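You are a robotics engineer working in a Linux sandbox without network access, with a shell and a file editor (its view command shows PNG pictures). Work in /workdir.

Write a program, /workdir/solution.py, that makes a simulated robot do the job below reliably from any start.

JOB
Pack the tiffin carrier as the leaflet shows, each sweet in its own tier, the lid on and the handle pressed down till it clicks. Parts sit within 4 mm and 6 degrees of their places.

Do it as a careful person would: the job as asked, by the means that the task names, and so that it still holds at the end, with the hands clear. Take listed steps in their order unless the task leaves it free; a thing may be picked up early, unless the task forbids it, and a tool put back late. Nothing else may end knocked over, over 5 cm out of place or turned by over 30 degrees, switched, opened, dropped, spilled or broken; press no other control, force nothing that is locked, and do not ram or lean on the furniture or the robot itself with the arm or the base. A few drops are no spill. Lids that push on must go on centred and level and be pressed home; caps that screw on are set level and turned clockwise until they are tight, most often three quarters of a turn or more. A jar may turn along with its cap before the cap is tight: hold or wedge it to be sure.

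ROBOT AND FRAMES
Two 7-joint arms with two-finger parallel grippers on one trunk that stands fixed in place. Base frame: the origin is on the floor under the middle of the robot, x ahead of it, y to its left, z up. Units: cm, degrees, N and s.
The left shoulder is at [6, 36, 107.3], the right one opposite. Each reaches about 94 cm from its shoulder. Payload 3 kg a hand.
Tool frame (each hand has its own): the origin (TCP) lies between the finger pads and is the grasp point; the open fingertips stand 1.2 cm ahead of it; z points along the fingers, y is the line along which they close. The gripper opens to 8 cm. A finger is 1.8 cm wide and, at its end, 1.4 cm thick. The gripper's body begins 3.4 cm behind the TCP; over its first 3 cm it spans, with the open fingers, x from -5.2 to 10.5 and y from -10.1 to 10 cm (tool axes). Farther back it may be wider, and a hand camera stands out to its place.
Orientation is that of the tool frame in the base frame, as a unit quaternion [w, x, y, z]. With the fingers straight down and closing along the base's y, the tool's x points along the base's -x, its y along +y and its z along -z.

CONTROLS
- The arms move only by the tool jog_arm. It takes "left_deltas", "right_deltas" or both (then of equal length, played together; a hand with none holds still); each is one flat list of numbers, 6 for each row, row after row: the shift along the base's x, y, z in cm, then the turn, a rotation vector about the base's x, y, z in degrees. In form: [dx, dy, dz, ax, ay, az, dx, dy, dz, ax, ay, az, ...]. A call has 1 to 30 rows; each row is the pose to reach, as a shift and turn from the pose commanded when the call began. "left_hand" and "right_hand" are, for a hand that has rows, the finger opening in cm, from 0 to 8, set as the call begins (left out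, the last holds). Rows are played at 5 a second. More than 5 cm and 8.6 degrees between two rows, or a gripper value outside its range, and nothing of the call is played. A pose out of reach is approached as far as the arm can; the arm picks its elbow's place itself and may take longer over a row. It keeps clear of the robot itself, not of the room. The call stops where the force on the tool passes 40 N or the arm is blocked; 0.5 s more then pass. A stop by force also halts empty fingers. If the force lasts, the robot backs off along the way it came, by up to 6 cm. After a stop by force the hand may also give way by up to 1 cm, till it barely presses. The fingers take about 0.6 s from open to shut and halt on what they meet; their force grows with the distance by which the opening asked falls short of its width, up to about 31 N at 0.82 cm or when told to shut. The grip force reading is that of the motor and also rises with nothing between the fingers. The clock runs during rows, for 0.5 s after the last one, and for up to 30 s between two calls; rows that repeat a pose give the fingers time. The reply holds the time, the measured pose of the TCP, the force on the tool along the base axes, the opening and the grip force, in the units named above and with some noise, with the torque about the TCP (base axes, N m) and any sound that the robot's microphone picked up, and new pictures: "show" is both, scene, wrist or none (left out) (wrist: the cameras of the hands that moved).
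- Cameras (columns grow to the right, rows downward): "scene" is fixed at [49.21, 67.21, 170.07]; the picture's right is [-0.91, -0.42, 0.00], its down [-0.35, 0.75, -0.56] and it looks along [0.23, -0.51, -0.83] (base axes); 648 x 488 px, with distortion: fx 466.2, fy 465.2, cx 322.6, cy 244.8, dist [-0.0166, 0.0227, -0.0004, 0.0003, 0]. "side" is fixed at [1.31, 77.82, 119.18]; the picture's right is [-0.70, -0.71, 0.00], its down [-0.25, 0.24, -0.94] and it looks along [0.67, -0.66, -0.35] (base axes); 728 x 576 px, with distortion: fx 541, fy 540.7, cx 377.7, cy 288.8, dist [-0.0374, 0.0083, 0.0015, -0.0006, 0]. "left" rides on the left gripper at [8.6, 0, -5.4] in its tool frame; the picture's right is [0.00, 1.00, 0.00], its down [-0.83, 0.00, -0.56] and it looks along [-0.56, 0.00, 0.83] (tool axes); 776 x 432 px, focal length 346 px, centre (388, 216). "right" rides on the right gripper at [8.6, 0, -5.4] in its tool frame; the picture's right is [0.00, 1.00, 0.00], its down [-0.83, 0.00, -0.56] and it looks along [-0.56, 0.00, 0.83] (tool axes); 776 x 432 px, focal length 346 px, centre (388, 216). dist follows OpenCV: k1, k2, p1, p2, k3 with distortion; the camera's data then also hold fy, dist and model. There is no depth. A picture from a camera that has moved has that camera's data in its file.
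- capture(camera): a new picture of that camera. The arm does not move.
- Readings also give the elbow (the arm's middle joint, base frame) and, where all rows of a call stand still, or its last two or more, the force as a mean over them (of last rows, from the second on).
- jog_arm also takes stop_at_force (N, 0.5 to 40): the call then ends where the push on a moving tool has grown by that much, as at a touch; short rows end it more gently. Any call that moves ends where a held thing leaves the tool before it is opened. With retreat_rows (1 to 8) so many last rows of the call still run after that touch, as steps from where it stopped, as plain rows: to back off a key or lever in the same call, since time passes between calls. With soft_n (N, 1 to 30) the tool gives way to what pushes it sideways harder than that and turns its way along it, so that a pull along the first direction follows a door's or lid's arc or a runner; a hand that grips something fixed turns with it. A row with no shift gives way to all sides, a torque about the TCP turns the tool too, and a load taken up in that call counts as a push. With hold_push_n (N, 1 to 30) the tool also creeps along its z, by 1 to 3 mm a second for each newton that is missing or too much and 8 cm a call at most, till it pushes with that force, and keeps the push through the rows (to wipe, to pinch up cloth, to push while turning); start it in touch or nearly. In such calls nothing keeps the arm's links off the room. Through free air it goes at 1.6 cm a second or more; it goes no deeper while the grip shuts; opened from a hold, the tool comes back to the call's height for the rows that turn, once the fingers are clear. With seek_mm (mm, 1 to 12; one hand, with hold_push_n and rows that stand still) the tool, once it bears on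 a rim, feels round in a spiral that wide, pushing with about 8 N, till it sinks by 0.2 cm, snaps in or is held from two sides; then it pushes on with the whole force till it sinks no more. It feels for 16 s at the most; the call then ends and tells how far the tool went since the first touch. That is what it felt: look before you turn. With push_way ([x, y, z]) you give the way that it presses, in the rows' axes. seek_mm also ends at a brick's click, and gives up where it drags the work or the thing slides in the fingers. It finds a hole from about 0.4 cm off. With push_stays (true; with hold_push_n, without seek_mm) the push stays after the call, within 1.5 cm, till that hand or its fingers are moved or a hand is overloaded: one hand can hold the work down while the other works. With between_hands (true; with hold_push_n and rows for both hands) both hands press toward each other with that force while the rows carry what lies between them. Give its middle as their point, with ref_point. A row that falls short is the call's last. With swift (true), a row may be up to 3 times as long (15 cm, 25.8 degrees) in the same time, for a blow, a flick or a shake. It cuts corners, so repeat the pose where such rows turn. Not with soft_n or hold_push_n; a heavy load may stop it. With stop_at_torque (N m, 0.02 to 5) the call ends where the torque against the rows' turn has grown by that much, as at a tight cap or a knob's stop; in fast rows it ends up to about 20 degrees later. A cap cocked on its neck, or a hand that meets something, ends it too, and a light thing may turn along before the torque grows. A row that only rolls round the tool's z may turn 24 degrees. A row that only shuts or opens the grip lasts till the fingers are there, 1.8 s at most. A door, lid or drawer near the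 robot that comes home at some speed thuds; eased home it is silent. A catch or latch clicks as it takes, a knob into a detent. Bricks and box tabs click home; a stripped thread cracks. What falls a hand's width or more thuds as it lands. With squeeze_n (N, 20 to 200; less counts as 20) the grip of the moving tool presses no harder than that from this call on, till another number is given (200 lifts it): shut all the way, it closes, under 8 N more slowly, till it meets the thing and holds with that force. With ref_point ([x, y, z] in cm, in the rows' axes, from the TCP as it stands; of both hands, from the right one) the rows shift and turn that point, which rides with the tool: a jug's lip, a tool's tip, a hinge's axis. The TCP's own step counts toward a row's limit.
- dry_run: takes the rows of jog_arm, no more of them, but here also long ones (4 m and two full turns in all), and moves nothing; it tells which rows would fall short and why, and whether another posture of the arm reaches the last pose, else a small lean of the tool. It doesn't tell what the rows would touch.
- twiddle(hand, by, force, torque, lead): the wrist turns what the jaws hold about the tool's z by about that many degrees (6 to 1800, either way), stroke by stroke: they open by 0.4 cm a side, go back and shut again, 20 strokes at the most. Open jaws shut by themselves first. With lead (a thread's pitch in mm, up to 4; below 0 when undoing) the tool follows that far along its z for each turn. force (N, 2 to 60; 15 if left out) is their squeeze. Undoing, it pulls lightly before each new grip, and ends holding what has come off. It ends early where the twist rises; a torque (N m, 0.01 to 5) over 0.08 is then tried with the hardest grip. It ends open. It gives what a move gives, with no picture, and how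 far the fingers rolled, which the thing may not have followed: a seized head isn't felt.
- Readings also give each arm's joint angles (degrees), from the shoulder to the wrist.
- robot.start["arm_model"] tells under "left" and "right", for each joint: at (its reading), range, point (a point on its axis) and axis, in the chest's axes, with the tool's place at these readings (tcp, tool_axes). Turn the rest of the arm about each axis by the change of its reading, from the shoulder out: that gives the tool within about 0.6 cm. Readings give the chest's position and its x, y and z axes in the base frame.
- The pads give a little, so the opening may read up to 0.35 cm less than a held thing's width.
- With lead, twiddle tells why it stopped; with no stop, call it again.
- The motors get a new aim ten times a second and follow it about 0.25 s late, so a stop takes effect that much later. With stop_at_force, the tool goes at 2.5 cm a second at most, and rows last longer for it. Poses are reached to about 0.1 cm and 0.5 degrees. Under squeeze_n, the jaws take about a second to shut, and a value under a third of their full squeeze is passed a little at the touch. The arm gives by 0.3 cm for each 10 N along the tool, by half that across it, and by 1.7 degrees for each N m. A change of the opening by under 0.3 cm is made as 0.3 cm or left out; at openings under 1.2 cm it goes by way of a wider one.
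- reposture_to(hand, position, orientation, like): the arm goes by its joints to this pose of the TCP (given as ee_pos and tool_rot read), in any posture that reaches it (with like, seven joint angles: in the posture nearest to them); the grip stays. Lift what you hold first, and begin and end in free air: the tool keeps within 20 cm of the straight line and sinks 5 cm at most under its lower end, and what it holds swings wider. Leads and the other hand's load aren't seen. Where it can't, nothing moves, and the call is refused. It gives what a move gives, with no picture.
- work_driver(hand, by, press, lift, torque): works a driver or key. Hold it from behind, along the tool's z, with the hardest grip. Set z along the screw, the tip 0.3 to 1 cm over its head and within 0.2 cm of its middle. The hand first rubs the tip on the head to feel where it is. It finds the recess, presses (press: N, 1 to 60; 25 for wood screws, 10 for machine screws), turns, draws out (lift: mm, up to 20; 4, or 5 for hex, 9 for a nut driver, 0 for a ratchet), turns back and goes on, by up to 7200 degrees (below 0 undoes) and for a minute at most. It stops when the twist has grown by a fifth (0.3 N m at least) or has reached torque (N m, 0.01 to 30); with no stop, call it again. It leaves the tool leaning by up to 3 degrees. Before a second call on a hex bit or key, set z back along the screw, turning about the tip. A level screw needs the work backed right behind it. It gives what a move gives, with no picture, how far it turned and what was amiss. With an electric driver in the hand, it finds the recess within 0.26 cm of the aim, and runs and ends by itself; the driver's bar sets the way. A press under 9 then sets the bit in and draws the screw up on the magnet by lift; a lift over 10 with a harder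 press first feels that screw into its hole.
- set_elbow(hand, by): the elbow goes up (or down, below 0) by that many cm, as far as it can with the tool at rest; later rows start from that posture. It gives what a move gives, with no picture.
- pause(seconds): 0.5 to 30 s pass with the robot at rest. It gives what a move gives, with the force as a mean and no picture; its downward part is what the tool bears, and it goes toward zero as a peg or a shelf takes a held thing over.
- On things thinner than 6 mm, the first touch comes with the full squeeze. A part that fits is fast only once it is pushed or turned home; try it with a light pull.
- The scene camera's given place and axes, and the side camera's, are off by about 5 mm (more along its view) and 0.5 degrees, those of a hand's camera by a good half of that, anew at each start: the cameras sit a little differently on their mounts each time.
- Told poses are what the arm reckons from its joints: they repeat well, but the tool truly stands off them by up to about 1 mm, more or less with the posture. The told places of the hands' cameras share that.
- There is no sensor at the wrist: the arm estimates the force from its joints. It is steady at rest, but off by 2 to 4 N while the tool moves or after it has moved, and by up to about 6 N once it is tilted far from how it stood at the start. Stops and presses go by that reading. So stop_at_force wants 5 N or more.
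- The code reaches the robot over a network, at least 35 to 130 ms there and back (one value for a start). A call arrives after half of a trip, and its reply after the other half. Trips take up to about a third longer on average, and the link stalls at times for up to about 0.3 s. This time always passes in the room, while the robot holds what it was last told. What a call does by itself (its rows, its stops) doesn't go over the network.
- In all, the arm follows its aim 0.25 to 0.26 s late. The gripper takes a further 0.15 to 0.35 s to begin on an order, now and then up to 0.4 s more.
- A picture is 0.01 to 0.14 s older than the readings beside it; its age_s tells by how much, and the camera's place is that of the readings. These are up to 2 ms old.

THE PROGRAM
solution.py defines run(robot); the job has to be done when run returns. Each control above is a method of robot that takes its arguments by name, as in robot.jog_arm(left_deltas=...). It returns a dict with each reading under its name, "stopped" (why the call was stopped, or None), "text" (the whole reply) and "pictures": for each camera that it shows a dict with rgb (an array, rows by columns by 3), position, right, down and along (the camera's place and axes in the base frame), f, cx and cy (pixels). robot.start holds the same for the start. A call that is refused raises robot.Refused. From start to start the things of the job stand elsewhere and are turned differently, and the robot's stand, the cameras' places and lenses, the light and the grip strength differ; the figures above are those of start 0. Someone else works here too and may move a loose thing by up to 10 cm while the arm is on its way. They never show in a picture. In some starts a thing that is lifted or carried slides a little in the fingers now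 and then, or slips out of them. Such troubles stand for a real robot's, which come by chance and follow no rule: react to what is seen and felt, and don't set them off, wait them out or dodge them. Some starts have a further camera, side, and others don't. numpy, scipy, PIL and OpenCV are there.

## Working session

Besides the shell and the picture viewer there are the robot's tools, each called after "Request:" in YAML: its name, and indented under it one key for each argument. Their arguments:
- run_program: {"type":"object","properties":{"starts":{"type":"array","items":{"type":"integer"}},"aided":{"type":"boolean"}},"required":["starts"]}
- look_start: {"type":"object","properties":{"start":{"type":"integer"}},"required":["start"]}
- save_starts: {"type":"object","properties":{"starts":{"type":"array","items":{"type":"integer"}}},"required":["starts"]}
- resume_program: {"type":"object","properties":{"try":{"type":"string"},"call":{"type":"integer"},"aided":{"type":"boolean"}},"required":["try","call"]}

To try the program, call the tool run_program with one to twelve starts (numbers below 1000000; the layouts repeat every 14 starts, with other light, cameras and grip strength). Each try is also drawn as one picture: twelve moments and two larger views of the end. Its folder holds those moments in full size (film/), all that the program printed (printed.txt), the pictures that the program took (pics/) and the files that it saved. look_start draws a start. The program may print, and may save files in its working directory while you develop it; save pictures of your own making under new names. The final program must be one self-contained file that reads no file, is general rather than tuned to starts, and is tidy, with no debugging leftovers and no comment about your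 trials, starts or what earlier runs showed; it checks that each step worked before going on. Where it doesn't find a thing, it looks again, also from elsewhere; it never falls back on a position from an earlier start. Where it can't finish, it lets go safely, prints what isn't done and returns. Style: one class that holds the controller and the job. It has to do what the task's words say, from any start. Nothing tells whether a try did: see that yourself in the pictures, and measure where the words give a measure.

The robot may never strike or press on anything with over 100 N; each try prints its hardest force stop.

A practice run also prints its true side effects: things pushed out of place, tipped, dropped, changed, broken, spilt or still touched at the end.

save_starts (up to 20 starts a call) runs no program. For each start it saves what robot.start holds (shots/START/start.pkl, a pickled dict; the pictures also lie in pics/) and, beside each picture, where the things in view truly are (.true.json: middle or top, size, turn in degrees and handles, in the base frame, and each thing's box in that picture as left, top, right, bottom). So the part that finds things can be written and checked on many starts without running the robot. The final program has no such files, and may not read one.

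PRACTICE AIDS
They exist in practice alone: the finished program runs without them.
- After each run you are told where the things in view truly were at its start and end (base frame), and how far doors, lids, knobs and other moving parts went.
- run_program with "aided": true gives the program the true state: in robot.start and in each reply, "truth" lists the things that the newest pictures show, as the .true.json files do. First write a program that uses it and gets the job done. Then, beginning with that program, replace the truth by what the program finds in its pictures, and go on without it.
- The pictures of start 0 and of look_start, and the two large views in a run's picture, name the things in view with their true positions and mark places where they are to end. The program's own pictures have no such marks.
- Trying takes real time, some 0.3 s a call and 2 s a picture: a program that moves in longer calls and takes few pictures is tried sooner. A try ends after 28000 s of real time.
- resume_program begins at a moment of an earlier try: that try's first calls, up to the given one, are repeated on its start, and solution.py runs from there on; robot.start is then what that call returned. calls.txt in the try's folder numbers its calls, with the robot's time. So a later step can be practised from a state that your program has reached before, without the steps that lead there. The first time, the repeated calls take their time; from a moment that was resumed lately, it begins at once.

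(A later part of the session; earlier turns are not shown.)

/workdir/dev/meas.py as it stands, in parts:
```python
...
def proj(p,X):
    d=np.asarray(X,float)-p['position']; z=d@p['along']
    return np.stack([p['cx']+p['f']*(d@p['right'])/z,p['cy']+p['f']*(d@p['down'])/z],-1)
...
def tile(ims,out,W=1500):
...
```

View /tmp/a.png

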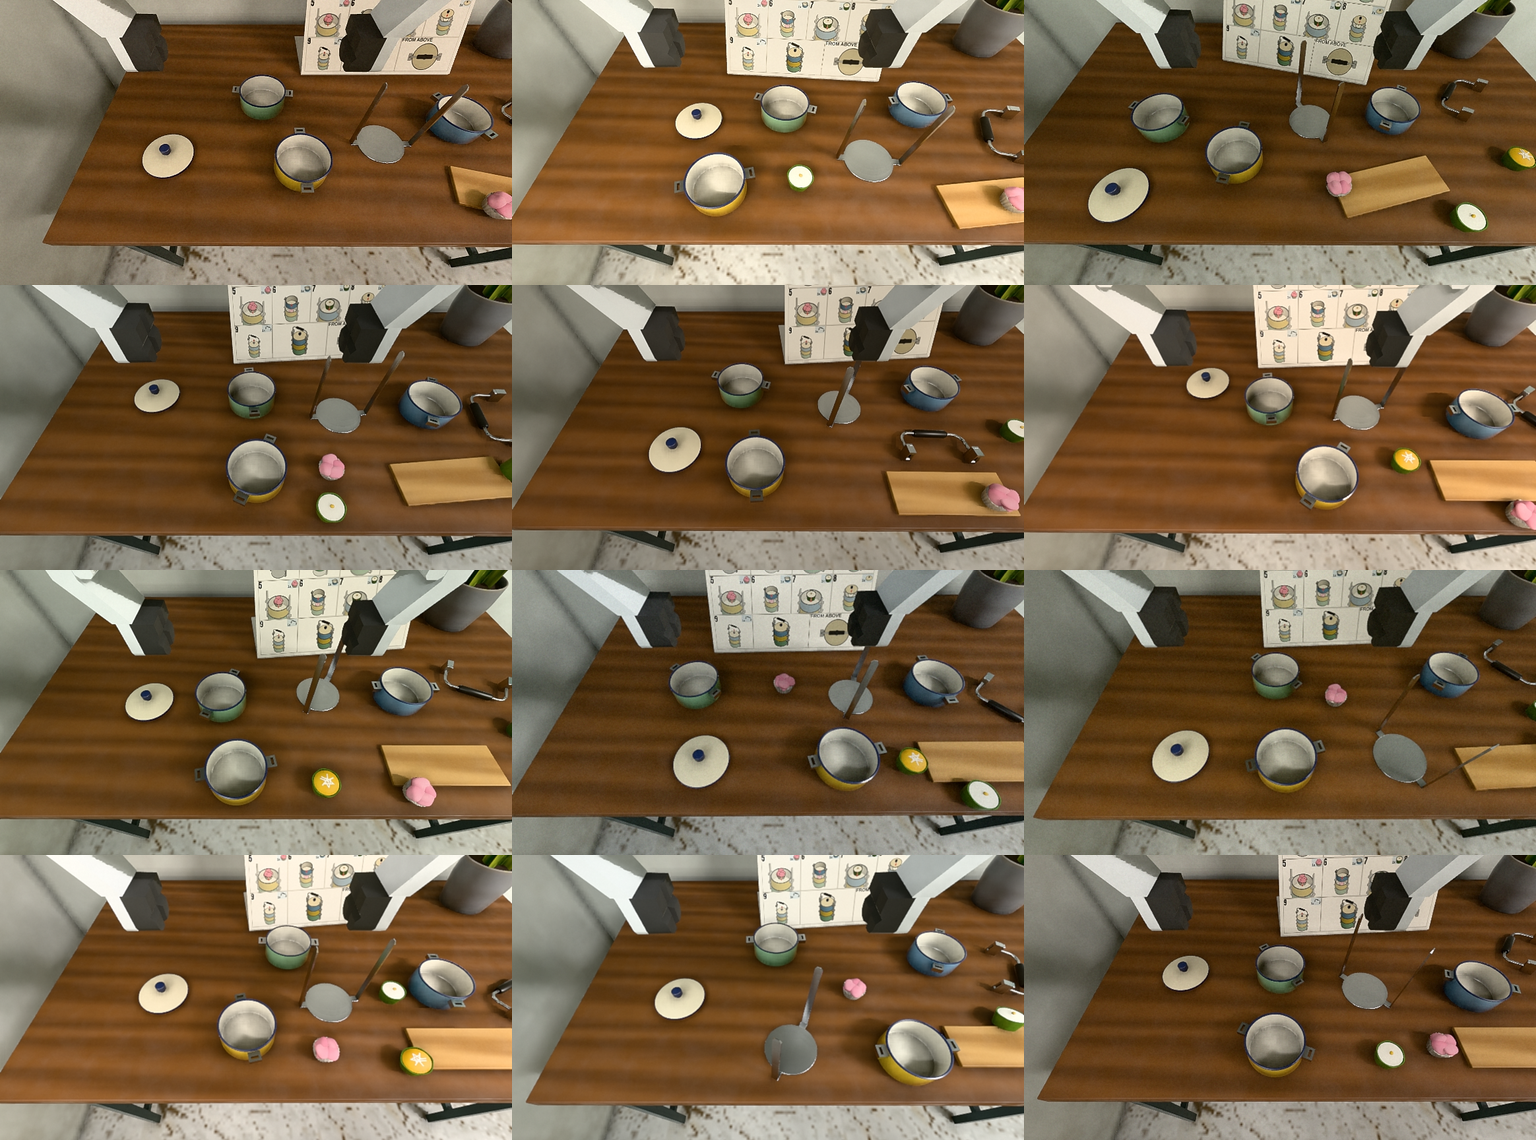

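View /tmp/b.png

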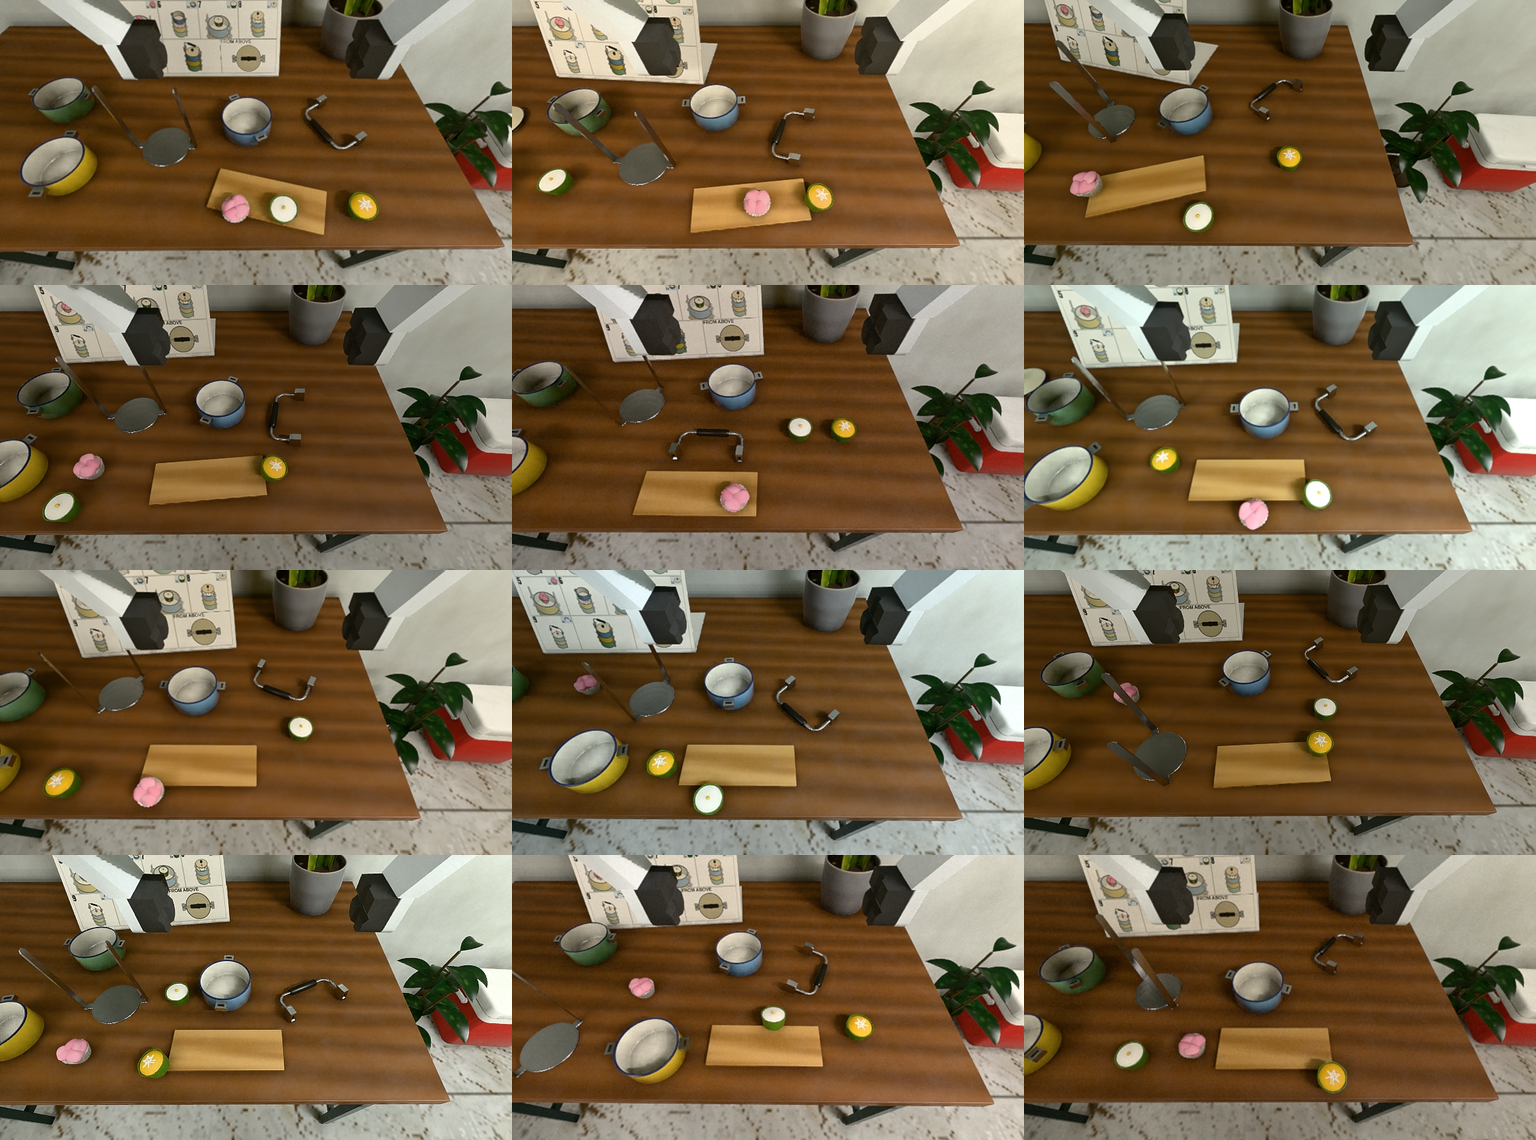

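```bash
cd /workdir; cat > dev/data.py <<'EOF'
import pickle,glob,numpy as np
from scipy.spatial.transform import Rotation as Rot
SHORT={'tiffin frame':'frame','green tiffin tier':'green tier','yellow tiffin tier':'yellow tier','blue tiffin tier':'blue tier','tiffin lid':'lid','tiffin handle':'handle','sweets board':'board'}
def truepose(t):
    R=Rot.from_euler('z',t['yaw'],degrees=True).as_matrix(); c=np.array(t['centre'],float)
    if 'handle' in t['name'] and t['tilt']>45: R=R@Rot.from_euler('x',t['tilt'],degrees=True).as_matrix()
    T=np.eye(4); T[:3,:3]=R; T[:3,3]=c-R[:,2]*t['size'][2]/2; return T
def load(d):
    T={SHORT.get(k,k):v for k,v in pickle.load(open(d+'/truth.pkl','rb')).items()}
    return T,[pickle.load(open(f,'rb')) for f in sorted(glob.glob(d+'/v*.pkl'))]
DIRS=sorted(glob.glob('/workdir/runs/009_start*'))
EOF
cat > /tmp/c.py <<'EOF'
import sys; sys.path.insert(0,'/workdir/dev')
from data import *; from meas import proj
import collections,cv2
C=collections.defaultdict(list)
a=np.linspace(0,2*np.pi,24,endpoint=False)
ring=lambda r,z: np.c_[r*np.cos(a),r*np.sin(a),z+0*a]
for d in DIRS:
    T,V=load(d)
    print(d[-7:],[(r['pictures'][r['hand']]['f'],r['pictures'][r['hand']]['rgb'].shape,'dist' in r['pictures'][r['hand']]) for r in V[:2]],end=' ')
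    for r in V[:4]:
        p=r['pictures'][r['hand']]; im=p['rgb'].astype(float)
        def samp(X):
            uv=proj(p,X).astype(int); ok=(uv[:,0]>=0)&(uv[:,0]<776)&(uv[:,1]>=0)&(uv[:,1]<305); return im[uv[ok,1],uv[ok,0]]
        g=np.array([[x,y,72] for x in range(57,95) for y in range(-40,70,2)]); w=samp(g); wood=np.median(w,0)
        if r is V[0] or r is V[1]: print(wood,end=' ')
        def add(k,c):
            if len(c)>3: C[k].append((c+6)/(wood+6)*(np.array([100,58,24])+6))
        add('wood',w)
        for n,t in T.items():
            if 'plant' in n or 'leaf' in n: continue
            P=truepose(t); X=lambda q:q@P[:3,:3].T+P[:3,3]
            if 'tier' in n:
                add('inside',samp(X(ring(3.5,5.2)))); add('rim',samp(X(ring(5.35,5.1))))
                q=X(ring(5.5,2.)); f=((q-P[:3,3])[:,:2]@(p['position']-P[:3,3])[:2])/5.5/np.linalg.norm((p['position']-P[:3,3])[:2])
                add(n,samp(q[f>.8]))
                add('lug',samp(X(np.array([[s*6.1,y,4.6] for s in(1,-1) for y in(-.7,0,.7)]))))
            if n=='lid': add(n,samp(X(ring(4,.9)))); add('knob',samp(X(ring(.4,3.2))))
            if n=='frame': add(n,samp(X(ring(3.5,.3))))
            if n=='board': add(n,samp(X(ring(3,.8))))
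            if n=='handle': add(n,samp(X(np.array([[x,0,6.6] for x in range(-3,4)]))))
            if 'c' in n and t['tilt']<3: add(n,samp(X(ring(1.6,3.)))); add('cup' if 'cotton' not in n else 'paper',samp(X(ring(2.38,2.8))))
    print()
for k,v in C.items():
    c=np.log(np.concatenate(v)); F=np.c_[c.mean(1)-np.log(56),c[:,0]-c[:,1],c[:,1]-c[:,2]]
    print(k.ljust(16),*[np.round(np.percentile(F[:,i],[3,15,50,85,97]),2) for i in range(3)])
EOF
python3 /tmp/c.py
```

```text
start14 [(346.5, (432, 776, 3), False), (346.5, (432, 776, 3), False)] [101.  61.  23.] [92. 59. 18.] 
start15 [(346.5, (432, 776, 3), False), (346.5, (432, 776, 3), False)] [133.  87.  42.] [110.  69.  27.] 
start16 [(346.5, (432, 776, 3), False), (346.5, (432, 776, 3), False)] [91. 60. 23.] [93. 59. 18.] 
start17 [(346.5, (432, 776, 3), False), (346.5, (432, 776, 3), False)] [94. 60. 25.] [82. 52. 17.] 
start18 [(346.5, (432, 776, 3), False), (346.5, (432, 776, 3), False)] [94. 59. 23.] [89. 55. 18.] 
start19 [(346.5, (432, 776, 3), False), (346.5, (432, 776, 3), False)] [118.  73.  33.] [105.  74.  32.] 
start22 [(346.5, (432, 776, 3), False), (346.5, (432, 776, 3), False)] [101.  67.  28.] [95. 60. 20.] 
start23 [(346.5, (432, 776, 3), False), (346.5, (432, 776, 3), False)] [88. 59. 27.] [92. 62. 25.] 
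start24 [(346.5, (432, 776, 3), False), (346.5, (432, 776, 3), False)] [89.  57.  19.5] [80. 50. 13.] 
start25 [(346.5, (432, 776, 3), False), (346.5, (432, 776, 3), False)] [120.  78.  38.] [101.  68.  27.] 
start26 [(346.5, (432, 776, 3), False), (346.5, (432, 776, 3), False)] [109.  73.  34.] [100.  62.  23.] 
start27 [(346.5, (432, 776, 3), False), (346.5, (432, 776, 3), False)] [92. 58. 24.] [86. 53. 16.] 
wood             [-0.65 -0.29  0.05  0.64  1.14] [0.   0.15 0.52 0.56 0.59] [-0.1   0.19  0.76  1.06  1.36]
frame            [-0.    0.3   0.66  0.85  0.89] [0.05 0.07 0.1  0.11 0.34] [-0.1  -0.03  0.07  0.16  0.31]
inside           [0.17 0.6  0.95 1.18 1.29] [0.1  0.11 0.13 0.15 0.17] [-0.16 -0.04  0.1   0.21  0.28]
rim              [-0.65 -0.22  0.22  0.92  1.25] [-0.22  0.03  0.13  0.37  0.54] [-0.48 -0.25  0.01  0.31  0.94]
green tier       [-0.63 -0.19  0.16  0.38  0.48] [-0.27 -0.21 -0.15 -0.07  0.13] [0.23 0.34 0.45 0.66 1.1 ]
lug              [-0.87 -0.23  0.28  0.7   0.86] [-0.13  0.03  0.1   0.18  0.4 ] [-0.28 -0.08  0.09  0.28  0.69]
yellow tier      [-0.43 -0.14  0.1   0.37  0.55] [0.14 0.29 0.32 0.4  0.54] [0.18 1.3  1.63 1.97 2.21]
cotton cake      [-0.04  0.8   1.11  1.24  1.32] [0.37 0.43 0.49 0.55 0.64] [-0.39 -0.27 -0.1   0.02  0.44]
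paper            [-0.49 -0.09  0.74  1.17  1.3 ] [0.19 0.36 0.48 0.58 0.68] [-0.3  -0.16  0.03  0.7   1.12]
blue tier        [-0.29 -0.12  0.11  0.51  0.73] [-0.41 -0.3  -0.17 -0.04  0.25] [-0.44 -0.33 -0.15 -0.01  0.12]
lid              [0.83 1.   1.13 1.27 1.35] [0.12 0.13 0.15 0.17 0.18] [-0.12  0.07  0.17  0.26  0.29]
knob             [-0.45 -0.34 -0.23 -0.07  0.45] [-0.43 -0.33 -0.19 -0.02  0.13] [-0.8  -0.67 -0.54 -0.38 -0.13]
board            [0.4  0.64 0.84 0.97 1.04] [0.32 0.34 0.37 0.42 0.44] [-0.06  0.41  0.53  0.63  0.75]
palm cake        [-0.21  0.41  0.77  1.05  1.3 ] [0.14 0.25 0.33 0.36 0.37] [0.13 0.68 1.33 1.82 2.16]
cup              [-0.88 -0.32  0.34  1.35  1.51] [-0.17 -0.03  0.13  0.37  0.52] [-0.13  0.08  0.89  1.72  2.35]
coconut custard  [0.9  1.23 1.4  1.5  1.54] [0.04 0.1  0.11 0.13 0.14] [-0.23 -0.12  0.04  0.15  0.2 ]
handle           [-1.41 -0.99 -0.71 -0.18  0.48] [0.1  0.14 0.21 0.29 0.42] [-0.07  0.07  0.34  0.56  0.82]
```

```bash
cd /workdir; sed -i 's/C\[k\].append((c+6)\/(wood+6)\*(np.array(\[100,58,24\])+6))/C[k].append((c+12)\/(wood[1]+12))/; s/F=np.c_\[c.mean(1)-np.log(56)/F=np.c_[c[:,:].max(1)/; s/^    print(d\[-7:\].*$//; s/if r is V\[0\] or r is V\[1\]: print(wood,end=. .)//; s/^    print()$//; s/\[3,15,50,85,97\]/[2,20,50,80,98]/' /tmp/c.py; python3 /tmp/c.py
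```

```text
wood             [-0.25  0.2   0.39  0.56  1.08] [-0.2   0.21  0.39  0.43  0.48] [-0.07  0.42  0.72  0.92  1.18]
frame            [0.01 0.2  0.48 0.67 0.74] [-0.06 -0.03  0.    0.03  0.29] [0.05 0.08 0.11 0.15 0.62]
inside           [0.05 0.54 0.79 0.96 1.1 ] [-0.04  0.01  0.04  0.06  0.09] [0.07 0.11 0.13 0.16 0.3 ]
rim              [-0.58 -0.11  0.21  0.67  1.09] [-0.3  -0.04  0.03  0.18  0.41] [-0.38 -0.12  0.07  0.23  0.92]
green tier       [-0.34  0.03  0.21  0.35  0.48] [-0.35 -0.27 -0.23 -0.17  0.07] [0.23 0.36 0.44 0.6  1.1 ]
lug              [-0.84 -0.14  0.18  0.48  0.71] [-0.26 -0.06  0.01  0.07  0.32] [-0.24  0.05  0.12  0.23  0.66]
yellow tier      [0.09 0.47 0.61 0.73 0.87] [0.03 0.18 0.22 0.28 0.42] [0.13 1.25 1.48 1.67 1.91]
cotton cake      [0.11 0.92 1.11 1.19 1.28] [0.23 0.33 0.38 0.42 0.52] [-0.11 -0.07 -0.05 -0.02  0.48]
paper            [-0.06  0.33  0.79  1.09  1.26] [0.09 0.28 0.37 0.43 0.57] [-0.09 -0.04  0.05  0.57  1.  ]
blue tier        [-0.28 -0.07  0.08  0.37  0.64] [-0.47 -0.33 -0.24 -0.16  0.25] [-0.18 -0.13 -0.1  -0.06  0.21]
lid              [0.11 0.91 1.01 1.1  1.2 ] [-0.02  0.03  0.05  0.07  0.1 ] [0.04 0.17 0.19 0.21 0.23]
knob             [-0.3  -0.06  0.06  0.16  0.48] [-0.48 -0.35 -0.23 -0.12  0.05] [-0.63 -0.57 -0.48 -0.35 -0.13]
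board            [0.63 0.86 0.96 1.04 1.14] [0.17 0.23 0.27 0.31 0.37] [-0.01  0.48  0.56  0.67  0.86]
palm cake        [0.27 0.99 1.13 1.23 1.29] [0.02 0.16 0.21 0.25 0.28] [0.2  0.81 1.35 1.65 2.04]
cup              [-0.36  0.2   0.52  1.15  1.28] [-0.25 -0.07  0.04  0.23  0.42] [0.06 0.14 0.9  1.39 1.99]
coconut custard  [0.51 1.11 1.2  1.25 1.29] [-0.07  0.    0.02  0.04  0.05] [0.04 0.07 0.09 0.11 0.37]
handle           [-1.06 -0.76 -0.6  -0.3   0.38] [-0.04  0.04  0.09  0.15  0.27] [0.07 0.18 0.34 0.47 0.62]
```

```bash
cd /workdir; cat > dev/vis.py <<'EOF'
import numpy as np, cv2
from types import SimpleNamespace as NS
from scipy.spatial.transform import Rotation
X,Y,Z=np.eye(3)
def unit(v):
    v=np.asarray(v,float); return v/np.maximum(np.linalg.norm(v,axis=-1,keepdims=True),1e-9)
def pose(shift=(0,0,0),turn=(0,0,0)):
    T=np.eye(4); T[:3,:3]=Rotation.from_rotvec(np.array(turn,float),degrees=True).as_matrix(); T[:3,3]=shift; return T
def carry(T,p): return np.asarray(p,float)@T[:3,:3].T+T[:3,3]
inv=np.linalg.inv
def line(a,b,n,radius=0.):
    a,b=np.array(a,float),np.array(b,float); t=(np.arange(n)[:,None]+.5)/n
    rows=np.c_[a+t*(b-a),np.tile(unit(b-a),(n,1)),np.full(n,radius)]
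    return np.r_[rows,rows*[1,1,1,-1,-1,-1,1]] if radius else rows
def ring(r,z,n,radius=0.):
    a=(np.arange(n)+.5)*2*np.pi/n
    rows=np.c_[r*np.cos(a),r*np.sin(a),np.full(n,z),-np.sin(a),np.cos(a),np.zeros(n),np.full(n,radius)]
    return np.r_[rows,rows*[1,1,1,-1,-1,-1,1]] if radius else rows
def chain(c,n,radius=0.): return np.vstack([line(a,b,n,radius) for a,b in zip(c,c[1:])])
def rect(x0,x1,y,z,n): return chain([(x0,-y,z),(x1,-y,z),(x1,y,z),(x0,y,z),(x0,-y,z)],n)
def posts(x0,x1,y,z0,z1,n): return np.vstack([line((x,s*y,z0),(x,s*y,z1),n) for x in(x0,x1) for s in(1,-1)])
def both(rows): return np.r_[rows,rows*[-1,-1,1,-1,-1,1,1]]
def boxes2(c,h): return [(np.array(c)*[s,s,1],np.array(h)) for s in(1,-1)]
G=dict(rimR=5.35,rimZ=5.07,rimr=.2,wall=5.5,footZ=.45,lugX=7.25,lugY=1.1,lugZ=4.55,lugB=3.55,s0=6.37,s1=6.83,sy=.7,
 discR=5.15,discZ=.25,u0=6.45,u1=6.75,uy=.6,uz=16.9,ty=.65,
 lidR=5.38,lidZ=.55,lidr=.16,kR=1.05,kZ=3.45,k0=2.0,
 cupR=2.38,cupZ=2.75,cupr=.11,cupB=1.9,
 gZ=6.6,gr=.85,gx=3.5,rr=.3,sx0=5.95,sx1=7.25,sY=1.45,sZ=2.4,lx=6.6,bend=1.8)
def shapes(G):
    g=NS(**G); S={}
    S['tier']=NS(edges=np.r_[ring(g.rimR,g.rimZ,60,g.rimr),ring(g.wall,g.footZ,30),line((0,0,1),(0,0,4.5),5,g.wall),
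        both(np.r_[chain([(5.7,-g.lugY,g.lugZ),(g.lugX,-g.lugY,g.lugZ),(g.lugX,g.lugY,g.lugZ),(5.7,g.lugY,g.lugZ)],6),rect(g.s0,g.s1,g.sy,g.lugZ,3)])],
        boxes=boxes2((6.4,0,4.05),(.8,1.05,.45)),cans=[(5.35,.1,5.1,.3)])
    S['frame']=NS(edges=np.r_[ring(g.discR,g.discZ,80),both(np.r_[posts(g.u0,g.u1,g.uy,.6,g.uz,14),line((5.3,g.ty,g.discZ),(6.4,g.ty,g.discZ),4),line((5.3,-g.ty,g.discZ),(6.4,-g.ty,g.discZ),4)])],
        boxes=boxes2((6.6,0,8.6),(.12,.57,8.6)),cans=[])
    S['lid']=NS(edges=np.r_[ring(g.lidR,g.lidZ,60,g.lidr),ring(g.kR-.1,g.kZ,16),line((0,0,g.k0),(0,0,3.3),4,g.kR)],boxes=[],cans=[(5.2,0,.6,.6),(.9,1,3.3,3.3)])
    S['cup']=NS(edges=np.r_[ring(g.cupR,g.cupZ,40,g.cupr),ring(g.cupB,0.05,20)],boxes=[],cans=[(2.2,1.5,2.6,2.6),(1.8,0,1.5,.1)])
    b=g.bend; arc=[(g.lx-b+b*np.cos(a),0,g.gZ-b+b*np.sin(a)) for a in np.linspace(0,np.pi/2,7)]
    S['handle']=NS(edges=np.r_[line((-3,0,g.gZ),(3,0,g.gZ),20,g.gr),both(np.r_[rect(g.sx0,g.sx1,g.sY,g.sZ,4),rect(g.sx0,g.sx1,g.sY,0,4),posts(g.sx0,g.sx1,g.sY,0,g.sZ,4),
        line((g.lx,0,g.sZ+.2),arc[0],5,g.rr),chain(arc,1,g.rr),line(arc[-1],(3.8,0,g.gZ),3,g.rr)])],
        boxes=boxes2((6.6,0,1.2),(.6,1.38,1.15))+[(np.array((0,0,6.6)),np.array((3.5,.6,.6)))],cans=[])
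    return S
def fingers(w): return boxes2((0,w/2+.65,.15),(1.0,.8,1.15))+boxes2((0,w/2+1.6,-2.4),(1.15,1.15,1.5))
def mkview(r,h,fix=np.eye(4)):
    p=r['pictures'][h]; cam=np.eye(4); cam[:3,:3]=Rotation.from_matrix(np.c_[p['right'],p['down'],p['along']]).as_matrix(); cam[:3,3]=p['position']
    q=r[h+'_tool_rot']; tool=np.eye(4); tool[:3,:3]=Rotation.from_quat(q[1:]+q[:1]).as_matrix(); tool[:3,3]=r[h+'_ee_pos']
    im=p['rgb'].astype(np.float32); im/=np.median(im[...,1])+25
    sm=cv2.GaussianBlur(im,(0,0),.7); gx=cv2.Sobel(sm,cv2.CV_32F,1,0,scale=1/8); gy=cv2.Sobel(sm,cv2.CV_32F,0,1,scale=1/8)
    t=np.dstack([(gx*gx).sum(2),(gx*gy).sum(2),(gy*gy).sum(2)])
    return NS(cam=cam@fix,cam0=cam,tool=tool,f=p['f'],c=np.array([p['cx'],p['cy']])-.5,tensor=t,rgb=p['rgb'],hand=h,width=r[h+'_width'],size=np.array(im.shape[1::-1]))
def project(v,P):
    q=(P-v.cam[:3,3])@v.cam[:3,:3]; return v.c+v.f*q[...,:2]/np.maximum(q[...,2:],.5)
def hidden(shape,T,P,eye):
    Ti=inv(T); p=carry(Ti,P); d=carry(Ti,eye)-p; out=np.zeros(len(p),bool); d=np.where(abs(d)<1e-9,1e-9,d)
    for c,h in shape.boxes:
        a,b=(c-h-p)/d,(c+h-p)/d; lo=np.minimum(a,b).max(1); hi=np.maximum(a,b).min(1); out|=(lo<hi)&(hi>0)&(lo<1)
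    for r,z0,z1,zd in shape.cans:
        A=(d[:,:2]**2).sum(1); B=(p*d)[:,:2].sum(1); D=B*B-A*((p[:,:2]**2).sum(1)-r*r)
        for s in(1,-1):
            t=(-B+s*np.sqrt(abs(D)))/A; z=p[:,2]+t*d[:,2]; out|=(D>0)&(t>0)&(t<1)&(z>z0)&(z<z1)
        t=(zd-p[:,2])/d[:,2]; out|=(t>0)&(t<1)&(np.linalg.norm((p+t[:,None]*d)[:,:2],axis=1)<r)
    return out
def contour(shape,T,eye):
    e=shape.edges; P=carry(T,e[:,:3]); t=e[:,3:6]@T[:3,:3].T; r=e[:,6:]
    w=eye-P; w-=t*(w*t).sum(1,keepdims=True); s=np.minimum(r/np.maximum(np.linalg.norm(w,axis=1,keepdims=True),1e-6),1); w=unit(w)
    return P+r*(np.cross(t,w)*np.sqrt(1-s*s)+w*s),t
def outline(v,shape,T,others=()):
    eye=v.cam[:3,3]; P,t=contour(shape,T,eye); uv=project(v,P); d=project(v,P+.05*t)-uv
    ok=((uv>3)&(uv<v.size-4)).all(1)&((P-eye)@v.cam[:3,2]>2)&(abs((unit(eye-P)*t).sum(1))<.97)
    Q=P+.08*unit(eye-P)
    for s,U in [(shape,T),(NS(boxes=fingers(v.width),cans=[]),v.tool),*others]: ok&=~hidden(s,U,Q,eye)
    return P[ok],uv[ok],unit(d[ok])[:,::-1]*[1,-1],np.flatnonzero(ok)
def strength(img,uv,n):
    s=cv2.remap(img,uv.astype(np.float32),None,cv2.INTER_LINEAR)
    a,b=n[:,:1],n[:,1:]
    across=s[...,0]*a*a+2*s[...,1]*a*b+s[...,2]*b*b
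    return across,s[...,0]+s[...,2]-across
def jac(v,P,B):
    uv=project(v,P); J=[(project(v,carry(B@pose(d[:3],d[3:])@inv(B),P))-uv)/.02 for d in np.eye(6)*.02]
    return np.stack(J,-1)
def peaks(v,uv,n,reach):
    o=np.arange(-reach-1,reach+1.01,.5); a,b=strength(v.tensor,uv[:,None]+o[:,None]*n[:,None],n)
    m=np.sqrt(np.maximum(a,0)); good=(m[:,1:-1]>=m[:,:-2])&(m[:,1:-1]>m[:,2:])&(a>2.5*b)[:,1:-1]&(m[:,1:-1]>.025)
    val=good*np.sqrt(m[:,1:-1])*np.exp(-.5*(o[1:-1]/reach*1.3)**2); k=val.argmax(1)+1; i=np.arange(len(k))
    lo,hi=np.maximum(k-2,0),np.minimum(k+2,len(o)-1); l,c,r=m[i,lo],m[i,k],m[i,hi]
    w=np.clip(m[i[:,None],np.clip(k[:,None]+np.arange(-2,3),0,len(o)-1)]-.6*c[:,None],0,None)
    off=o[k]+(w@np.arange(-2,3)*.5)/np.maximum(w.sum(1),1e-9)
    return off,(val.max(1)>0)*c/(c+.05)
def levels(v,blur):
    if not hasattr(v,'lv'): v.lv={}
    if blur not in v.lv:
        e=v.tensor[...,0]+v.tensor[...,2]; t=v.tensor/(e+.004)[...,None]
        v.lv[blur]=cv2.GaussianBlur(t,(0,0),blur) if blur else t
    return v.lv[blur]
def fit(shape,T,views,sigma,others=(),basis=None,search=True,rng=np.random.default_rng(0)):
    B=T if basis is None else basis; sigma=np.array(sigma,float); x=np.zeros(6)
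    at=lambda x:B@pose(x[:3],x[3:])@inv(B)@T
    spread=sigma.copy()
    for it in range(6 if search else 0):
        D=rng.normal(size=(500,6))*spread; D[0]=0; score=np.zeros(len(D)); count=0
        for v in views:
            P,uv,n,_=outline(v,shape,at(x),others)
            if len(P)<5: continue
            J=jac(v,P,B); px=np.sqrt(((np.einsum('ni,nij->nj',n,J)*spread)**2).sum(1).mean())
            blur=min((0,1.5,3,6),key=lambda b:abs(b-px/4))
            a,b=strength(levels(v,blur),uv[:,None]+(J@D.T).transpose(0,2,1),n)
            score+=(a-.7*b).sum(0)*max(1,blur/1.5); count+=len(P)
        score=score/max(count,1)-.004*(((x+D)/sigma)**2).sum(1)
        top=np.argsort(-score)[:12]; x=x+D[top[0]]; spread=np.clip(np.sqrt(((D[top]-D[top[0]])**2).mean(0)),spread*.35,spread*.8)
    for reach in (4,3,2,2):
        H=np.diag(sigma**-2.); g=-H@x; obs=[]; seen=hit=0
        for v in views:
            P,uv,n,idx=outline(v,shape,at(x),others)
            if len(P)<5: continue
            J=np.einsum('ni,nij->nj',n,jac(v,P,B)); off,w=peaks(v,uv,n,reach)
            seen+=len(P); hit+=((w>0)&(abs(off)<1.5)).sum(); obs.append((v,idx,uv+off[:,None]*n,n,w))
            w=w/(1+(off/(reach*.35))**2)*.3
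            H=H+J.T@(J*w[:,None]); g=g+J.T@(w*off)
        x=x+np.linalg.solve(H,g)
    return NS(T=at(x),x=x,seen=seen,support=hit/max(seen,1),obs=obs,sd=np.sqrt(np.diag(inv(H))))
def draw(v,items,sc=2,crop=True):
    im=cv2.resize(v.rgb,None,fx=sc,fy=sc,interpolation=cv2.INTER_CUBIC); U=[]
    for k,(s,T) in enumerate(items):
        P,uv,n,_=outline(v,s,T,items[:k]+items[k+1:]); U.append(uv)
        off,w=peaks(v,uv,n,2) if len(P) else ([],[])
        for p,o,ww in zip(uv,off,w): cv2.circle(im,tuple(np.round((p+.5)*sc-.5).astype(int)),1,(0,255,0) if ww>0 and abs(o)<1.5 else (255,0,0),-1)
    if crop and len(U[0]):
        lo=np.maximum(U[0].min(0)-8,0)*sc; hi=(U[0].max(0)+8)*sc; im=im[int(lo[1]):int(hi[1]),int(lo[0]):int(hi[0])]
    return im
EOF
cat > dev/bundle.py <<'EOF'
import sys; sys.path.insert(0,'/workdir/dev')
from data import *; from vis import *; from meas import tile
import time
def kind(n): return 'tier' if 'tier' in n else 'cup' if n in('palm cake','coconut custard') else n
def collect(d,S,fix=None,poses=None):
    T,V=load(d); P=poses or {n:truepose(t) for n,t in T.items() if kind(n) in S and not(kind(n)=='cup' and t['tilt']>2)}
    obs=[]; views=[]
    for r in V[:-2]:
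        v=mkview(r,r['hand'],fix[r['hand']] if fix else np.eye(4)); views.append(v)
        for n,U in P.items():
            if np.linalg.norm(U[:3,3]-v.cam[:3,3])>45: continue
            oth=[(S[kind(m)],W) for m,W in P.items() if m!=n]
            if len(outline(v,S[kind(n)],U,oth)[0])<.35*len(S[kind(n)].edges): continue
            f=fit(S[kind(n)],U,[v],[.3,.3,.3,.3,.3,1] if not fix else [.05,.05,.05,.1,.1,.3],oth,search=not fix)
            if f.support>.4: obs+=[(n,)+o for o in f.obs]
    return T,P,obs,views
def solve(P,P0,obs,G,free):
    from scipy.optimize import least_squares
    names=list(P)
    def unpack(x):
        fix={h:pose(x[i*6:i*6+3],x[i*6+3:i*6+6]) for i,h in enumerate(('left','right'))}
        return fix,{n:pose([*x[12+3*i:14+3*i],0])@P0[n]@inv(pose(turn=[0,0,0]))  @ (inv(P0[n])@pose(P0[n][:3,3],[0,0,x[14+3*i]])@pose(-P0[n][:3,3])@P0[n]) for i,n in enumerate(names)}
    def res(x,S):
        fix,Q=unpack(x); out=[x[:12]/np.tile([.5,.5,.5,.5,.5,.5],2),x[12:]/np.tile([.02,.02,.2],len(names))]
        for n,v,idx,uv,nn,w in obs:
            u=NS(cam=v.cam0@fix[v.hand],f=v.f,c=v.c); p,_=contour(S[kind(n)],Q[n],u.cam[:3,3])
            out.append(((project(u,p[idx])-uv)*nn).sum(1)*np.sqrt(w))
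        return np.concatenate(out)
    S=shapes(G); x=np.zeros(12+3*len(names))
    for it in range(4):
        r=res(x,S); J=np.array([(res(x+e*1e-3,S)-r)/1e-3 for e in np.eye(len(x))]).T
        w=1/(1+(r/(3,1.5,1,1)[it])**2); w[:len(x)]=1
        x-=np.linalg.solve(J.T@(J*w[:,None]),J.T@(w*r))
    r=res(x,S); Jg=np.array([(res(x,shapes({**G,k:G[k]+1e-3}))-r)/1e-3 for k in free]).T
    A=J.T@(J*w[:,None]); Bm=J.T@(Jg*w[:,None]); H=Jg.T@(Jg*w[:,None])-Bm.T@np.linalg.solve(A,Bm); g=Jg.T@(w*r)-Bm.T@np.linalg.solve(A,J.T@(w*r))
    return x,*unpack(x),H,g,np.median(abs(r[r!=0]))
if __name__=='__main__':
    free=[k for k in G if k not in('uz','k0','gx')]; state={}
    for rnd in range(4):
        H=np.eye(len(free))*100; g=np.zeros(len(free)); S=shapes(G)
        for d in DIRS:
            fix,Q=state.get(d,(None,None))
            T,P,obs,views=collect(d,S,fix,Q)
            x,fix,Q,h,gg,m=solve(P,{n:truepose(T[n]) for n in P},obs,G,free); H+=h; g+=gg; state[d]=(fix,Q)
            if rnd==3: print(d[-2:],len(obs),np.round(x[:12],2),'%.2f'%m,flush=True)
        for k,dx in zip(free,-np.linalg.solve(H,g)): G[k]=round(G[k]+dx,3)
    print({k:float(v) for k,v in G.items()})
    pickle.dump((G,state),open('/workdir/dev/state.pkl','wb'))
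EOF
export OMP_NUM_THREADS=1; time python3 dev/bundle.py
```

```text
Traceback (most recent call last):
  File "/workdir/dev/bundle.py", line 43, in <module>
    T,P,obs,views=collect(d,S,fix,Q)
                  ~~~~~~~^^^^^^^^^^^
  File "/workdir/dev/bundle.py", line 9, in collect
    v=mkview(r,r['hand'],fix[r['hand']] if fix else np.eye(4)); views.append(v)
  File "/workdir/dev/vis.py", line 46, in mkview
    q=r[h+'_tool_rot']; tool=np.eye(4); tool[:3,:3]=Rotation.from_quat(q[1:]+q[:1]).as_matrix(); tool[:3,3]=r[h+'_ee_pos']
      ~^^^^^^^^^^^^^^^
KeyError: 'left_tool_rot'

real	0m0.295s
user	0m0.228s
sys	0m0.058s
```

```bash
cd /workdir; python3 - <<'EOF'
import sys; sys.path.insert(0,'dev')
from data import *; from vis import *
T,V=load(DIRS[0]); print(list(V[0]),V[0]['text'][:300])
for s in range(0,14,3):
    r=pickle.load(open(f'shots/{s}/start.pkl','rb'))
    for h in('left','right'):
        v=mkview(r,h); M=inv(v.tool)@v.cam; print(np.round(M[:3,3],2),np.round(M[:3,2],4),end=' ')
    print()
EOF
```

```text
['stopped', 'text', 'taken', 'truth', 'pictures', 'hand', 'tag'] taken
[ 8.62 -0.01 -5.31] [-0.5632  0.0009  0.8263] [ 8.59  0.07 -5.42] [-0.5632  0.0013  0.8263] 
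[ 8.65  0.   -5.32] [-5.604e-01 -5.000e-04  8.282e-01] [ 8.68  0.01 -5.42] [-0.5605 -0.0013  0.8282] 
[ 8.66  0.   -5.29] [-0.5625  0.0013  0.8268] [ 8.66 -0.06 -5.42] [-0.5623  0.0015  0.8269] 
[ 8.59  0.01 -5.35] [-5.610e-01 -8.000e-04  8.278e-01] [ 8.48  0.03 -5.31] [-0.5627  0.001   0.8266] 
[ 8.65  0.   -5.28] [-5.626e-01 -1.000e-04  8.267e-01] [ 8.66 -0.06 -5.44] [-5.631e-01  2.000e-04  8.264e-01] 
```

```bash
cd /workdir; python3 - <<'EOF'
s=open('dev/vis.py').read()
s=s.replace("q=r[h+'_tool_rot']; tool=np.eye(4); tool[:3,:3]=Rotation.from_quat(q[1:]+q[:1]).as_matrix(); tool[:3,3]=r[h+'_ee_pos']","tool=cam@inv(MOUNT)")
s=s.replace("width=r[h+'_width']","width={'narrow':2,'far':5}.get(r.get('tag'),8)")
s=s.replace("def mkview","MOUNT=pose([8.6,0,-5.4])@pose(turn=[0,-34.2,0])@pose(turn=[0,0,90])\ndef mkview")
open('dev/vis.py','w').write(s)
EOF
export OMP_NUM_THREADS=1; time python3 dev/bundle.py
```

```text
14 43 [-0.15 -0.17 -0.09  0.09  0.16 -0.08  0.12  0.2   0.35 -0.12 -0.37  0.15] 0.29
15 39 [ 0.16 -0.23 -0.06  0.31 -0.07 -0.01 -0.01 -0.1   0.11 -0.22 -0.03  0.14] 0.28
16 42 [ 0.35 -0.18 -0.12  0.31 -0.19 -0.28 -0.03 -0.33 -0.16 -0.06 -0.1  -0.31] 0.28
17 37 [-0.26  0.19  0.21 -0.23 -0.07 -0.13  0.03  0.16  0.03 -0.09 -0.04  0.14] 0.22
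18 43 [-0.14 -0.13 -0.67 -0.14  0.3  -0.21  0.1  -0.08  0.5   0.3   0.18 -0.02] 0.28
19 39 [ 0.07  0.27 -0.28  0.04 -0.13 -0.22  0.03  0.03  0.33 -0.13 -0.19  0.17] 0.28
22 42 [ 0.14  0.39 -0.37 -0.02 -0.19 -0.11 -0.07  0.1   0.12 -0.3   0.18 -0.07] 0.30
23 48 [-0.18  0.01 -0.44  0.16  0.04  0.4   0.18 -0.08  0.11 -0.36  0.11 -0.22] 0.33
24 41 [-0.02  0.19  0.31 -0.04 -0.23  0.   -0.35 -0.08  0.03  0.28 -0.2   0.11] 0.29
25 45 [ 0.03  0.08  0.07  0.02 -0.09 -0.02  0.31  0.    0.17 -0.28 -0.03  0.03] 0.27
26 36 [ 0.1   0.37  0.32  0.02  0.28 -0.04  0.1  -0.18  0.38 -0.22  0.45 -0.37] 0.32
27 39 [-0.06  0.05 -0.08  0.32 -0.09  0.06 -0.06 -0.35  0.04 -0.26 -0.06  0.11] 0.27
{'rimR': 5.381, 'rimZ': 4.992, 'rimr': 0.172, 'wall': 5.498, 'footZ': 0.553, 'lugX': 7.286, 'lugY': 1.116, 'lugZ': 4.667, 'lugB': 3.55, 's0': 6.372, 's1': 6.832, 'sy': 0.682, 'discR': 5.195, 'discZ': 0.264, 'u0': 6.447, 'u1': 6.745, 'uy': 0.601, 'uz': 16.9, 'ty': 0.724, 'lidR': 5.416, 'lidZ': 0.847, 'lidr': 0.003, 'kR': 1.062, 'kZ': 3.564, 'k0': 2.0, 'cupR': 2.376, 'cupZ': 2.616, 'cupr': 0.1, 'cupB': 2.074, 'gZ': 6.595, 'gr': 0.826, 'gx': 3.5, 'rr': 0.216, 'sx0': 5.943, 'sx1': 7.264, 'sY': 1.438, 'sZ': 2.301, 'lx': 6.604, 'bend': 1.971}
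real	1m8.274s
user	1m8.002s
sys	0m0.540s
```

```bash
cd /workdir; cat > /tmp/o.py <<'EOF'
import sys; sys.path.insert(0,'/workdir/dev')
from bundle import *
G,state=pickle.load(open('dev/state.pkl','rb')); S=shapes(G); ims=[]
for d in (DIRS[1],DIRS[8]):
    T,V=load(d); fix,Q=state[d]; done=set()
    for r in V:
        n=r['tag'].replace('-',' '); n=SHORT.get(n,n)
        if n in Q and kind(n) not in done:
            done.add(kind(n)); v=mkview(r,r['hand'],fix[r['hand']])
            ims.append(draw(v,[(S[kind(n)],Q[n])],{'cup':4,'frame':1.5}.get(kind(n),2.2)))
tile(ims,'/tmp/a.png',1600)
EOF
python3 /tmp/o.py
```

```text
(no output)
```

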